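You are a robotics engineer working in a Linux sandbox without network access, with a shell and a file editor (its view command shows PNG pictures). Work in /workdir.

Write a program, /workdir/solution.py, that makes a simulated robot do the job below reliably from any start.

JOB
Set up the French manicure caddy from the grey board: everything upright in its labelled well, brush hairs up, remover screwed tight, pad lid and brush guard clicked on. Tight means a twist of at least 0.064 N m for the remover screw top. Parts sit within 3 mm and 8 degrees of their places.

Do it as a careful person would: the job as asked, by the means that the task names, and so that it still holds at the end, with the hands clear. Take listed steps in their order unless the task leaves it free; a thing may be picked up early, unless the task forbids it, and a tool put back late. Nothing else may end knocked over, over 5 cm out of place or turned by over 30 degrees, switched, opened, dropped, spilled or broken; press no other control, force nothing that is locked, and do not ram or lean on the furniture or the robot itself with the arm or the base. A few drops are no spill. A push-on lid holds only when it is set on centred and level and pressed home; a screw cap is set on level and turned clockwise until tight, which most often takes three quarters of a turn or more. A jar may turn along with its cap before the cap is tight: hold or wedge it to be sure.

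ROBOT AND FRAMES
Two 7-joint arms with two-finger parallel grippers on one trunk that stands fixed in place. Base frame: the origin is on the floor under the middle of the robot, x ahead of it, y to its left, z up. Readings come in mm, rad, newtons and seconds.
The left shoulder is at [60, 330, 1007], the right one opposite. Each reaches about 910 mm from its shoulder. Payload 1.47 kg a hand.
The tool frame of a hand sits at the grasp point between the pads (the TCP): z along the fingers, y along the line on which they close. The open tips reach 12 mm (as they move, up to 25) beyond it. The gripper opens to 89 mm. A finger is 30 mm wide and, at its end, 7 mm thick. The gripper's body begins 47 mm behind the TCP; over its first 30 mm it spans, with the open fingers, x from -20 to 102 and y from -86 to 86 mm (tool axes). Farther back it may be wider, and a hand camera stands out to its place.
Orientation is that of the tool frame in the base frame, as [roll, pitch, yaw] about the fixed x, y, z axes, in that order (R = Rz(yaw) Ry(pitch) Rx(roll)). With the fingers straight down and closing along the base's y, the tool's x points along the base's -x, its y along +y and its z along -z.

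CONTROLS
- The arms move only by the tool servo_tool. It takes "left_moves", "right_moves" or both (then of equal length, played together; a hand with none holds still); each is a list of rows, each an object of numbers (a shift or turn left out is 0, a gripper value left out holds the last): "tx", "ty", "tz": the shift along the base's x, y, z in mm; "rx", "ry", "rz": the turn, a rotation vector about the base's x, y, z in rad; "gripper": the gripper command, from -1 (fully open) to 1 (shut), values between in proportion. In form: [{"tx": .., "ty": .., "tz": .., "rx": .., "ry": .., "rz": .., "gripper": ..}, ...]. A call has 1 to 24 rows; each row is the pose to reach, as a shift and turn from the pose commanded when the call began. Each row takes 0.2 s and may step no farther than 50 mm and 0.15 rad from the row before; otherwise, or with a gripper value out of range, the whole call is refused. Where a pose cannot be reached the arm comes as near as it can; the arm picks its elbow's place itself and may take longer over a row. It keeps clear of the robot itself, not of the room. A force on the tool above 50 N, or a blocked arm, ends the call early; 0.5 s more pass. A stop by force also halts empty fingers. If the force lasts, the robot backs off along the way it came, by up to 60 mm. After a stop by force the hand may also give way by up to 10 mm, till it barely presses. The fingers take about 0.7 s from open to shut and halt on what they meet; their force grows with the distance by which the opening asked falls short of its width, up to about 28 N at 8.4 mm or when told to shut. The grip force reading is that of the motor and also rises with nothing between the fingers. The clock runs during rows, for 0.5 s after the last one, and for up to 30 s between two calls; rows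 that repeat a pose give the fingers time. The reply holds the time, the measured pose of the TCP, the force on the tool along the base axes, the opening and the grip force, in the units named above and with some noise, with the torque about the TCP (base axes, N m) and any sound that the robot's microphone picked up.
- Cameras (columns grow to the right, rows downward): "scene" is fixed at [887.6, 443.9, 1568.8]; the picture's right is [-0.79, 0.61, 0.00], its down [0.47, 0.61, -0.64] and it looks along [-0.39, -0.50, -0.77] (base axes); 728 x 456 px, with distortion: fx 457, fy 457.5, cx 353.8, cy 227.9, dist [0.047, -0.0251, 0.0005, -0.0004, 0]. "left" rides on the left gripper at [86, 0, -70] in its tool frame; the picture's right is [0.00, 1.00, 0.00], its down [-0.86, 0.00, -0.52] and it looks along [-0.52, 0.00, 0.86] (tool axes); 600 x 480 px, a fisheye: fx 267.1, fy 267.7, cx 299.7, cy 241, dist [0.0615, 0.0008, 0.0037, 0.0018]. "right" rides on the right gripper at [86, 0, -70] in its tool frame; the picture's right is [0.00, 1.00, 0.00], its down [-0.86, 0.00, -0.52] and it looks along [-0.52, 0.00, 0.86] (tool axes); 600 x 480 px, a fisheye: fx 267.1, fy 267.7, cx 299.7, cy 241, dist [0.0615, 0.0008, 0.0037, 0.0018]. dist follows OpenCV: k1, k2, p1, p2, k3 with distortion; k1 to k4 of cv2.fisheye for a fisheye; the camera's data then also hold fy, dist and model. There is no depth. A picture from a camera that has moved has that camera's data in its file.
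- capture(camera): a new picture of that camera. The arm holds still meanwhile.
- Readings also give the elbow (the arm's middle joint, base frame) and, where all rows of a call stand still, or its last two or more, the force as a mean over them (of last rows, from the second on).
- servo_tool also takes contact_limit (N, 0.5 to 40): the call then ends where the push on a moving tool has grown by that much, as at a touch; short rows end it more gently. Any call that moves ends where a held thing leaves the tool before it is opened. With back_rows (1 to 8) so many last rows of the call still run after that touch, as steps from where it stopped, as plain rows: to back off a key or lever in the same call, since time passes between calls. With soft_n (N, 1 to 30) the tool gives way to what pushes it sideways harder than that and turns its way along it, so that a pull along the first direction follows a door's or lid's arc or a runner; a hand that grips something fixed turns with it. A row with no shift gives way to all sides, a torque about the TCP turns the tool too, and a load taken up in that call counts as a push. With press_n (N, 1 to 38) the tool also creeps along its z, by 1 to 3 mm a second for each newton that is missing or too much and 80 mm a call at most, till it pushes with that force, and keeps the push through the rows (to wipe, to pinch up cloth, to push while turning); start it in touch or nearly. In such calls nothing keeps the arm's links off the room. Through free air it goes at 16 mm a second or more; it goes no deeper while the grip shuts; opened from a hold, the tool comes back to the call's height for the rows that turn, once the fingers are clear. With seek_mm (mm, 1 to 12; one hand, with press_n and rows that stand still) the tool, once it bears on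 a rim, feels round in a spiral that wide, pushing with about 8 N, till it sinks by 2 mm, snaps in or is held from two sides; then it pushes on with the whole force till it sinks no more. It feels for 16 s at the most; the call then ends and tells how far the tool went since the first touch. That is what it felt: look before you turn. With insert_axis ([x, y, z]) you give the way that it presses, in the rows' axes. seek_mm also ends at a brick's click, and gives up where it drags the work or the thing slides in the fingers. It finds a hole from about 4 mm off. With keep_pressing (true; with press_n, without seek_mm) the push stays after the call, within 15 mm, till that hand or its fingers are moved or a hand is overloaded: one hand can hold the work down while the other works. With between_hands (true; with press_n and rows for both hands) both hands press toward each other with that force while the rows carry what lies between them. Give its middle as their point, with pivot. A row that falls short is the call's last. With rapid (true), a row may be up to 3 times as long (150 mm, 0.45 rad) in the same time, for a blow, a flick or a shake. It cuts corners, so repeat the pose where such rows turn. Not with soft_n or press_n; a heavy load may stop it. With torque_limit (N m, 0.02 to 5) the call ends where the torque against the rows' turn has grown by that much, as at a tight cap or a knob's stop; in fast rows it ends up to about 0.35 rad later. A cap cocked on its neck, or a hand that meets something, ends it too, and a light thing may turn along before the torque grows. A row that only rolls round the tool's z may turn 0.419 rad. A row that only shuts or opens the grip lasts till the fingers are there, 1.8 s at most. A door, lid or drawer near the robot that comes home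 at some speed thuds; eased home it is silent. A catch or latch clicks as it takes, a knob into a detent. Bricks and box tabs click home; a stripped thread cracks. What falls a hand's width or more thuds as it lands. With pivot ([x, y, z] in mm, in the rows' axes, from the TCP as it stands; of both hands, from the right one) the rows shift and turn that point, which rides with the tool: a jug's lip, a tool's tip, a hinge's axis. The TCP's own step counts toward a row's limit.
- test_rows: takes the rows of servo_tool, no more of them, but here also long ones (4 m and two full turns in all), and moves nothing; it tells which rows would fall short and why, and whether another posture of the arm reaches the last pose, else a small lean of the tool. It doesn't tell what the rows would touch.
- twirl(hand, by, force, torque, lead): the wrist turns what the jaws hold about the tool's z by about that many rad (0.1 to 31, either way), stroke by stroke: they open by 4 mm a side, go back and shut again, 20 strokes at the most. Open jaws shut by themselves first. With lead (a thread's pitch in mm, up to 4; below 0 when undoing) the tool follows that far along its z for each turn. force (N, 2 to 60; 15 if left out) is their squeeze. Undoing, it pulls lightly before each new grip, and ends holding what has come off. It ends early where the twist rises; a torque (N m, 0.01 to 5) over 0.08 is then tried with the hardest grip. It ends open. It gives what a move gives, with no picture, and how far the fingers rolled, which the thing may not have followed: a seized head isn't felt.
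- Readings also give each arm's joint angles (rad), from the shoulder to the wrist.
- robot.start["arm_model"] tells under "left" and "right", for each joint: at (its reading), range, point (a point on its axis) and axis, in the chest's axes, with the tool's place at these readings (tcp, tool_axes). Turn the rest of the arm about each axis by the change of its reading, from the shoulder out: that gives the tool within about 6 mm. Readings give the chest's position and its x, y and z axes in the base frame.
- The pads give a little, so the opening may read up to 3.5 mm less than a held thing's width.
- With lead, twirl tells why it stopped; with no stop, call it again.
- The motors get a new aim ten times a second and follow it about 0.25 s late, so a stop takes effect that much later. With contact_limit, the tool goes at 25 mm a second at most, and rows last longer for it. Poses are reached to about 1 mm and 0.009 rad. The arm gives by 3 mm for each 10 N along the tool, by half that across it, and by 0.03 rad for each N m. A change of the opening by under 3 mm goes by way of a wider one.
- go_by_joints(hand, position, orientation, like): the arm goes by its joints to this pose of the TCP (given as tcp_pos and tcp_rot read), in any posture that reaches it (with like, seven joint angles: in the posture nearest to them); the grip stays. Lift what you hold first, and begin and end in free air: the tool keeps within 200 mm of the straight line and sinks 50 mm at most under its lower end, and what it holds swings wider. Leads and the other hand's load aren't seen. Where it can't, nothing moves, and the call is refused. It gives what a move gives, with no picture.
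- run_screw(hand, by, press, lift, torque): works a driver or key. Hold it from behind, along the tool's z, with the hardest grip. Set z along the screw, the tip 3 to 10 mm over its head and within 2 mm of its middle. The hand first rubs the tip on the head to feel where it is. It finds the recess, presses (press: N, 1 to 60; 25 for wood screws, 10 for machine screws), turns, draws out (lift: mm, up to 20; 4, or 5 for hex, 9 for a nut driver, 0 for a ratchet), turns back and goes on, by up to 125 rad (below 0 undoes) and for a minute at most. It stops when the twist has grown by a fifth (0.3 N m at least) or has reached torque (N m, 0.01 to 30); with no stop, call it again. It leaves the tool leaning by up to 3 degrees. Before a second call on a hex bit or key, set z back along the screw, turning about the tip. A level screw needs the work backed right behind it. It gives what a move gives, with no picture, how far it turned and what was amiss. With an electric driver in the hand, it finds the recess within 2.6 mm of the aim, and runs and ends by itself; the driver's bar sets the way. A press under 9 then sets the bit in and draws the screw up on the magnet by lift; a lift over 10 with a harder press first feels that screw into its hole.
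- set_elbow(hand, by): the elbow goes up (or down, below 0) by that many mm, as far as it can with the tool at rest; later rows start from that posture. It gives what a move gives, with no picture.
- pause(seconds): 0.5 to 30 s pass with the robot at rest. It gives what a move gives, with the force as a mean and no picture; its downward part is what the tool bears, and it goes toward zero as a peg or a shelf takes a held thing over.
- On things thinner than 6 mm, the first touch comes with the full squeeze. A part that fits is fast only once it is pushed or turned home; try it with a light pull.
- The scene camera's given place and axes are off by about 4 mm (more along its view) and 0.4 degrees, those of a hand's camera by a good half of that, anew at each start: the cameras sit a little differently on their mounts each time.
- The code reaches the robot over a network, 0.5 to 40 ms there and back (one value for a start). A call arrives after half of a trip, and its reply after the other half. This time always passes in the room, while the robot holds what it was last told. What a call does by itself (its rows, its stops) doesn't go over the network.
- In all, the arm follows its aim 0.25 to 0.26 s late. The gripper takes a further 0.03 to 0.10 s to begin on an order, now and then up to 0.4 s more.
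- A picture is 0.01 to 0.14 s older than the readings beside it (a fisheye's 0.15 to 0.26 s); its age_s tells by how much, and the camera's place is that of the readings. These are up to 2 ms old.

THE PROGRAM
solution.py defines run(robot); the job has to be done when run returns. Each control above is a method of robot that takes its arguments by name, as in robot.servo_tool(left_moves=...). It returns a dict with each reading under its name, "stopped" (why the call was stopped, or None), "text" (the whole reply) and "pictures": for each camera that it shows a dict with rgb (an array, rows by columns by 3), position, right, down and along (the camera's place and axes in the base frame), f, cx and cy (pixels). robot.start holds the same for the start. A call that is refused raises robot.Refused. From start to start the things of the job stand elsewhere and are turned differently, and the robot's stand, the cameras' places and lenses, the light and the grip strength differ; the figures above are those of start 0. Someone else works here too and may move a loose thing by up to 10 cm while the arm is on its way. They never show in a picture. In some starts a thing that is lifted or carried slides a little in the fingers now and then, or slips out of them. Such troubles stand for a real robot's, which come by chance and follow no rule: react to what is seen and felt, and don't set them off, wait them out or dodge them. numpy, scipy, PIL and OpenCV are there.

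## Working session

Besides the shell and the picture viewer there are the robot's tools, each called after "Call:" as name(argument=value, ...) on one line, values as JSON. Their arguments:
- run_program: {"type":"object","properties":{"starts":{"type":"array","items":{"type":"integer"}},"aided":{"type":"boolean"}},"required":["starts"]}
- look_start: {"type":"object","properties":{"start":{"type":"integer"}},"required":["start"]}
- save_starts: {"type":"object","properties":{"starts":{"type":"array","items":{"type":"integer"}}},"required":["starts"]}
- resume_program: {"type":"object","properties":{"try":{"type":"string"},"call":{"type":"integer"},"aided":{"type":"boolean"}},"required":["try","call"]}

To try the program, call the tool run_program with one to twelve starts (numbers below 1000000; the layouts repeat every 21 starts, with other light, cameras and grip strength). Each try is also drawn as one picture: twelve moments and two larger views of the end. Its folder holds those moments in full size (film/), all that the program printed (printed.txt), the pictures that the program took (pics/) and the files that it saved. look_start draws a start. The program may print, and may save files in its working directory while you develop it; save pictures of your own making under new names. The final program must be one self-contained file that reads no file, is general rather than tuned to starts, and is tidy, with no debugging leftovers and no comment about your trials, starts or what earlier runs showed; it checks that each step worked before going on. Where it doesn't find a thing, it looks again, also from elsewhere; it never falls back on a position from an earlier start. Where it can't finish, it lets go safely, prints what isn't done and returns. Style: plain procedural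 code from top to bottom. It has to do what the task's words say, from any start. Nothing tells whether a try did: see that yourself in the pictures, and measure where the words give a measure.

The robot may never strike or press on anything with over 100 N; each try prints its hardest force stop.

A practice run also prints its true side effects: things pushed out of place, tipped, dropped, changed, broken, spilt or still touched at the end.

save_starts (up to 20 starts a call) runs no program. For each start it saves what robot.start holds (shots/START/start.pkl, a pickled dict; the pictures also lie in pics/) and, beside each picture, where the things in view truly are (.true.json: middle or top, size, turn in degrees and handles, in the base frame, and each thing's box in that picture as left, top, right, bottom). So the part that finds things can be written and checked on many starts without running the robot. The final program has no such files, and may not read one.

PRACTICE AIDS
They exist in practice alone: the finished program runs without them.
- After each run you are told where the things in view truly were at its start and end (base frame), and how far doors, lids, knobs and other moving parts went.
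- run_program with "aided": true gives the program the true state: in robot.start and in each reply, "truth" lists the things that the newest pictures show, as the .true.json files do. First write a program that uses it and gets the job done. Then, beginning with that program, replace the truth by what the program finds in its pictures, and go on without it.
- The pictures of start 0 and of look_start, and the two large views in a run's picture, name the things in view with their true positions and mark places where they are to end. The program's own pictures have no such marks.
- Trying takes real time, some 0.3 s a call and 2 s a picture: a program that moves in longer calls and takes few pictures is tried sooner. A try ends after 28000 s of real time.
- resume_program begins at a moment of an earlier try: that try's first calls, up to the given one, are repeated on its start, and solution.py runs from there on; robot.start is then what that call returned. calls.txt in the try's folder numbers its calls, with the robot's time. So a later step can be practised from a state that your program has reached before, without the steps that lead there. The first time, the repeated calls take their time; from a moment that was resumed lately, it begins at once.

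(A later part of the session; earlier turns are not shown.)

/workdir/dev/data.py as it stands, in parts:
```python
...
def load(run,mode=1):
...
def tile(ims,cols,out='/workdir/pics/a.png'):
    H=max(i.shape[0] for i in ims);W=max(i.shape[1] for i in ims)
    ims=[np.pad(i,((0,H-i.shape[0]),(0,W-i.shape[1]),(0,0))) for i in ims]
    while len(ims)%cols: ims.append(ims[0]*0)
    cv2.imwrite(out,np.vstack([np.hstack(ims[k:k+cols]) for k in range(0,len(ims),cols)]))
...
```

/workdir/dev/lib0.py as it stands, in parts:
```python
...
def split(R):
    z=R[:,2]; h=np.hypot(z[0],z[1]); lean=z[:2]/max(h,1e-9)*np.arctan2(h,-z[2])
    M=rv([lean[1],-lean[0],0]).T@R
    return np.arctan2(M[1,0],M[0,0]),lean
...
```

```bash
cd /workdir; cmp solution.py runs/029_start139/solution.py && echo same; ls runs/020_start74 runs/018_start74; head -3 runs/020_start74/calls.txt; tail -2 runs/020_start74/calls.txt; cat runs/020_start74/solution.py; tail -14 runs/020_start74/printed.txt; diff <(sed -n '/^def twist_holds/,/^def relax/p' runs/018_start74/prog_used.py) <(sed -n '/^def twist_holds/,/^def relax/p' solution.py) && echo "tightening code unchanged"; for r in 027_start120 029_start139; do ls runs/$r/pics | grep png | sed 's/.png//g; s/_left/l/g; s/_right/r/g' | tail -72 | tr '\n' ' '; echo; done
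```

```text
same
runs/018_start74:
__pycache__
calls.txt
film
film.png
log.txt
meta.pkl
pics
printed.txt
prog_used.py
solution.py

runs/020_start74:
calls.txt
film
film.png
pics
printed.txt
solution.py
1 5.3 s servo_tool
2 10.2 s servo_tool
3 11.8 s servo_tool
508 682.0 s servo_tool
509 682.1 s capture
import sys; sys.path.insert(0,'/workdir/dev')
from exp3 import run
['0.140', '0.170', '0.120', '0.170']
redo top -50.0 bottle -44.0 rel -6.0 z 873.0
undo limit 0.06 -0.030S
 top -49.0 bottle -43.0 rel -6.0 z 873.0
undo limit 0.08 0.030S
 top -46.0 bottle -41.0 rel -5.0 z 874.0
undo limit 0.1 0.000S
 top -44.0 bottle -40.0 rel -4.0 z 874.0
undo limit 0.12 0.000S
 top -43.0 bottle -38.0 rel -5.0 z 874.0
undo limit 0.14 0.010S
 top -41.0 bottle -37.0 rel -4.0 z 874.0
undo limit 0.17 0.000S
 top -39.0 bottle -35.0 rel -4.0 z 874.0
24d23
<         print(f"stroke left {left:.1f} stopped {stopped}")
134r 141l 144l 158l 159r 172l 173r 187l 190l 205l 206r 219l 220r 229l 232l 245l 246r 261l 262r 270r 273r 286r 287l 297r 298l 305r 308r 322r 323l 335r 336l 343r 347r 361r 362l 371r 372l 381r 384r 398r 399l 407r 408l 415l 419l 432l 433r 474l 479l 482l 494r 497r 500r 503r 506r 509r 515r 518r 531r 532l 543r 544l 552r 555r 568r 569l 581r 582l 587l 590l 596r 599r 
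139r 146l 150l 164l 165r 175l 176r 185l 188l 203l 204r 219l 220r 228l 231l 245l 246r 256l 257r 264l 268l 282l 283r 296l 297r 306r 309r 324r 325l 335r 336l 346r 349r 361r 364r 367r 370r 373r 376r 383r 386r 400r 401l 414r 415l 424l 427l 440l 441r 454l 455r 463l 467l 480l 481r 522l 528r 531r 545r 546l 558r 559l 568r 571r 584r 585l 598r 599l 606l 609l 614r 617r 
```

View /workdir/runs/029_start139/film.png

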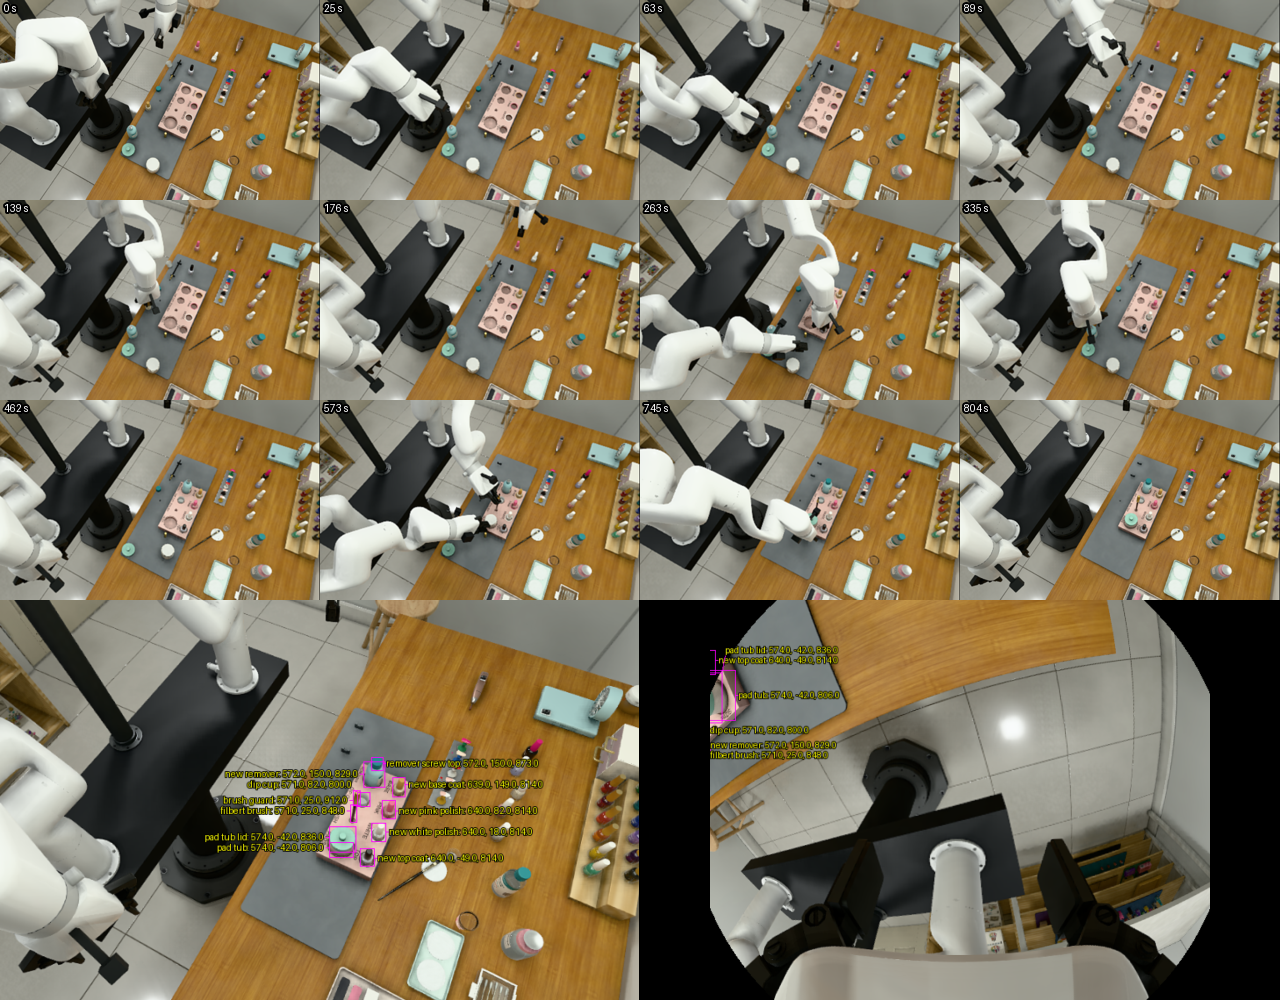

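```bash
cd /workdir; cat > dev/t47.py <<'E'
from offline import *
P='/workdir/runs/027_start120/pics/'
F=sorted([f for f in glob.glob(P+'*_right.png') if not os.path.basename(f).startswith('000_')],key=lambda f:int(os.path.basename(f).split('_')[0]))
tile([cv2.imread(f) for f in (F[6],P+'482_left.png',P+'494_right.png')],3,'/tmp/a.png')
for f in (F[6],P+'494_right.png'): print(os.path.basename(f),json.load(open(f[:-4]+'.json'))['position'])
E
OMP_NUM_THREADS=1 python3 dev/t47.py; cmp solution.py runs/029_start139/solution.py && echo "solution.py is the tested file"; grep -h "Trouble\|Not done\|no longer" runs/02[789]_*/printed.txt | cut -c1-110 | sort | uniq -c; grep -l "The caddy is set up" runs/02[789]_*/printed.txt | wc -l
```

```text
038_right.png [618.3, -104.4, 1023.8]
494_right.png [615.9, -101.1, 1020.8]
solution.py is the tested file
      1 Trouble: go_by_joints was refused: it found no way there; nothing moved
      1 Trouble: the fingers did not hold the pad lid
      1 Trouble: the fingers did not hold the pad tub
      2 Trouble: the left arm was stopped: stopped in row 10 (left hand): the held thing left the tool; the commanded 
      1 Trouble: the left arm was stopped: stopped in row 8 (left hand): the held thing left the tool; the commanded p
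      1 Trouble: the right arm was stopped: out of reach
21
```

View /tmp/a.png

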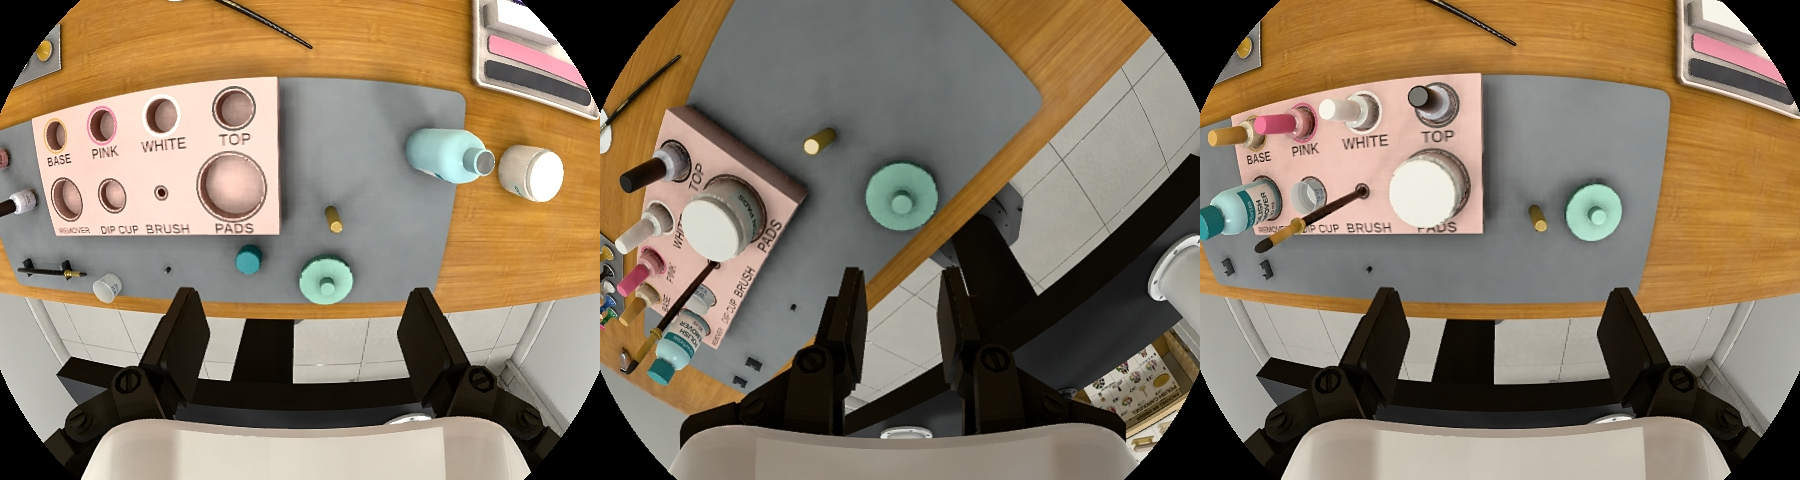

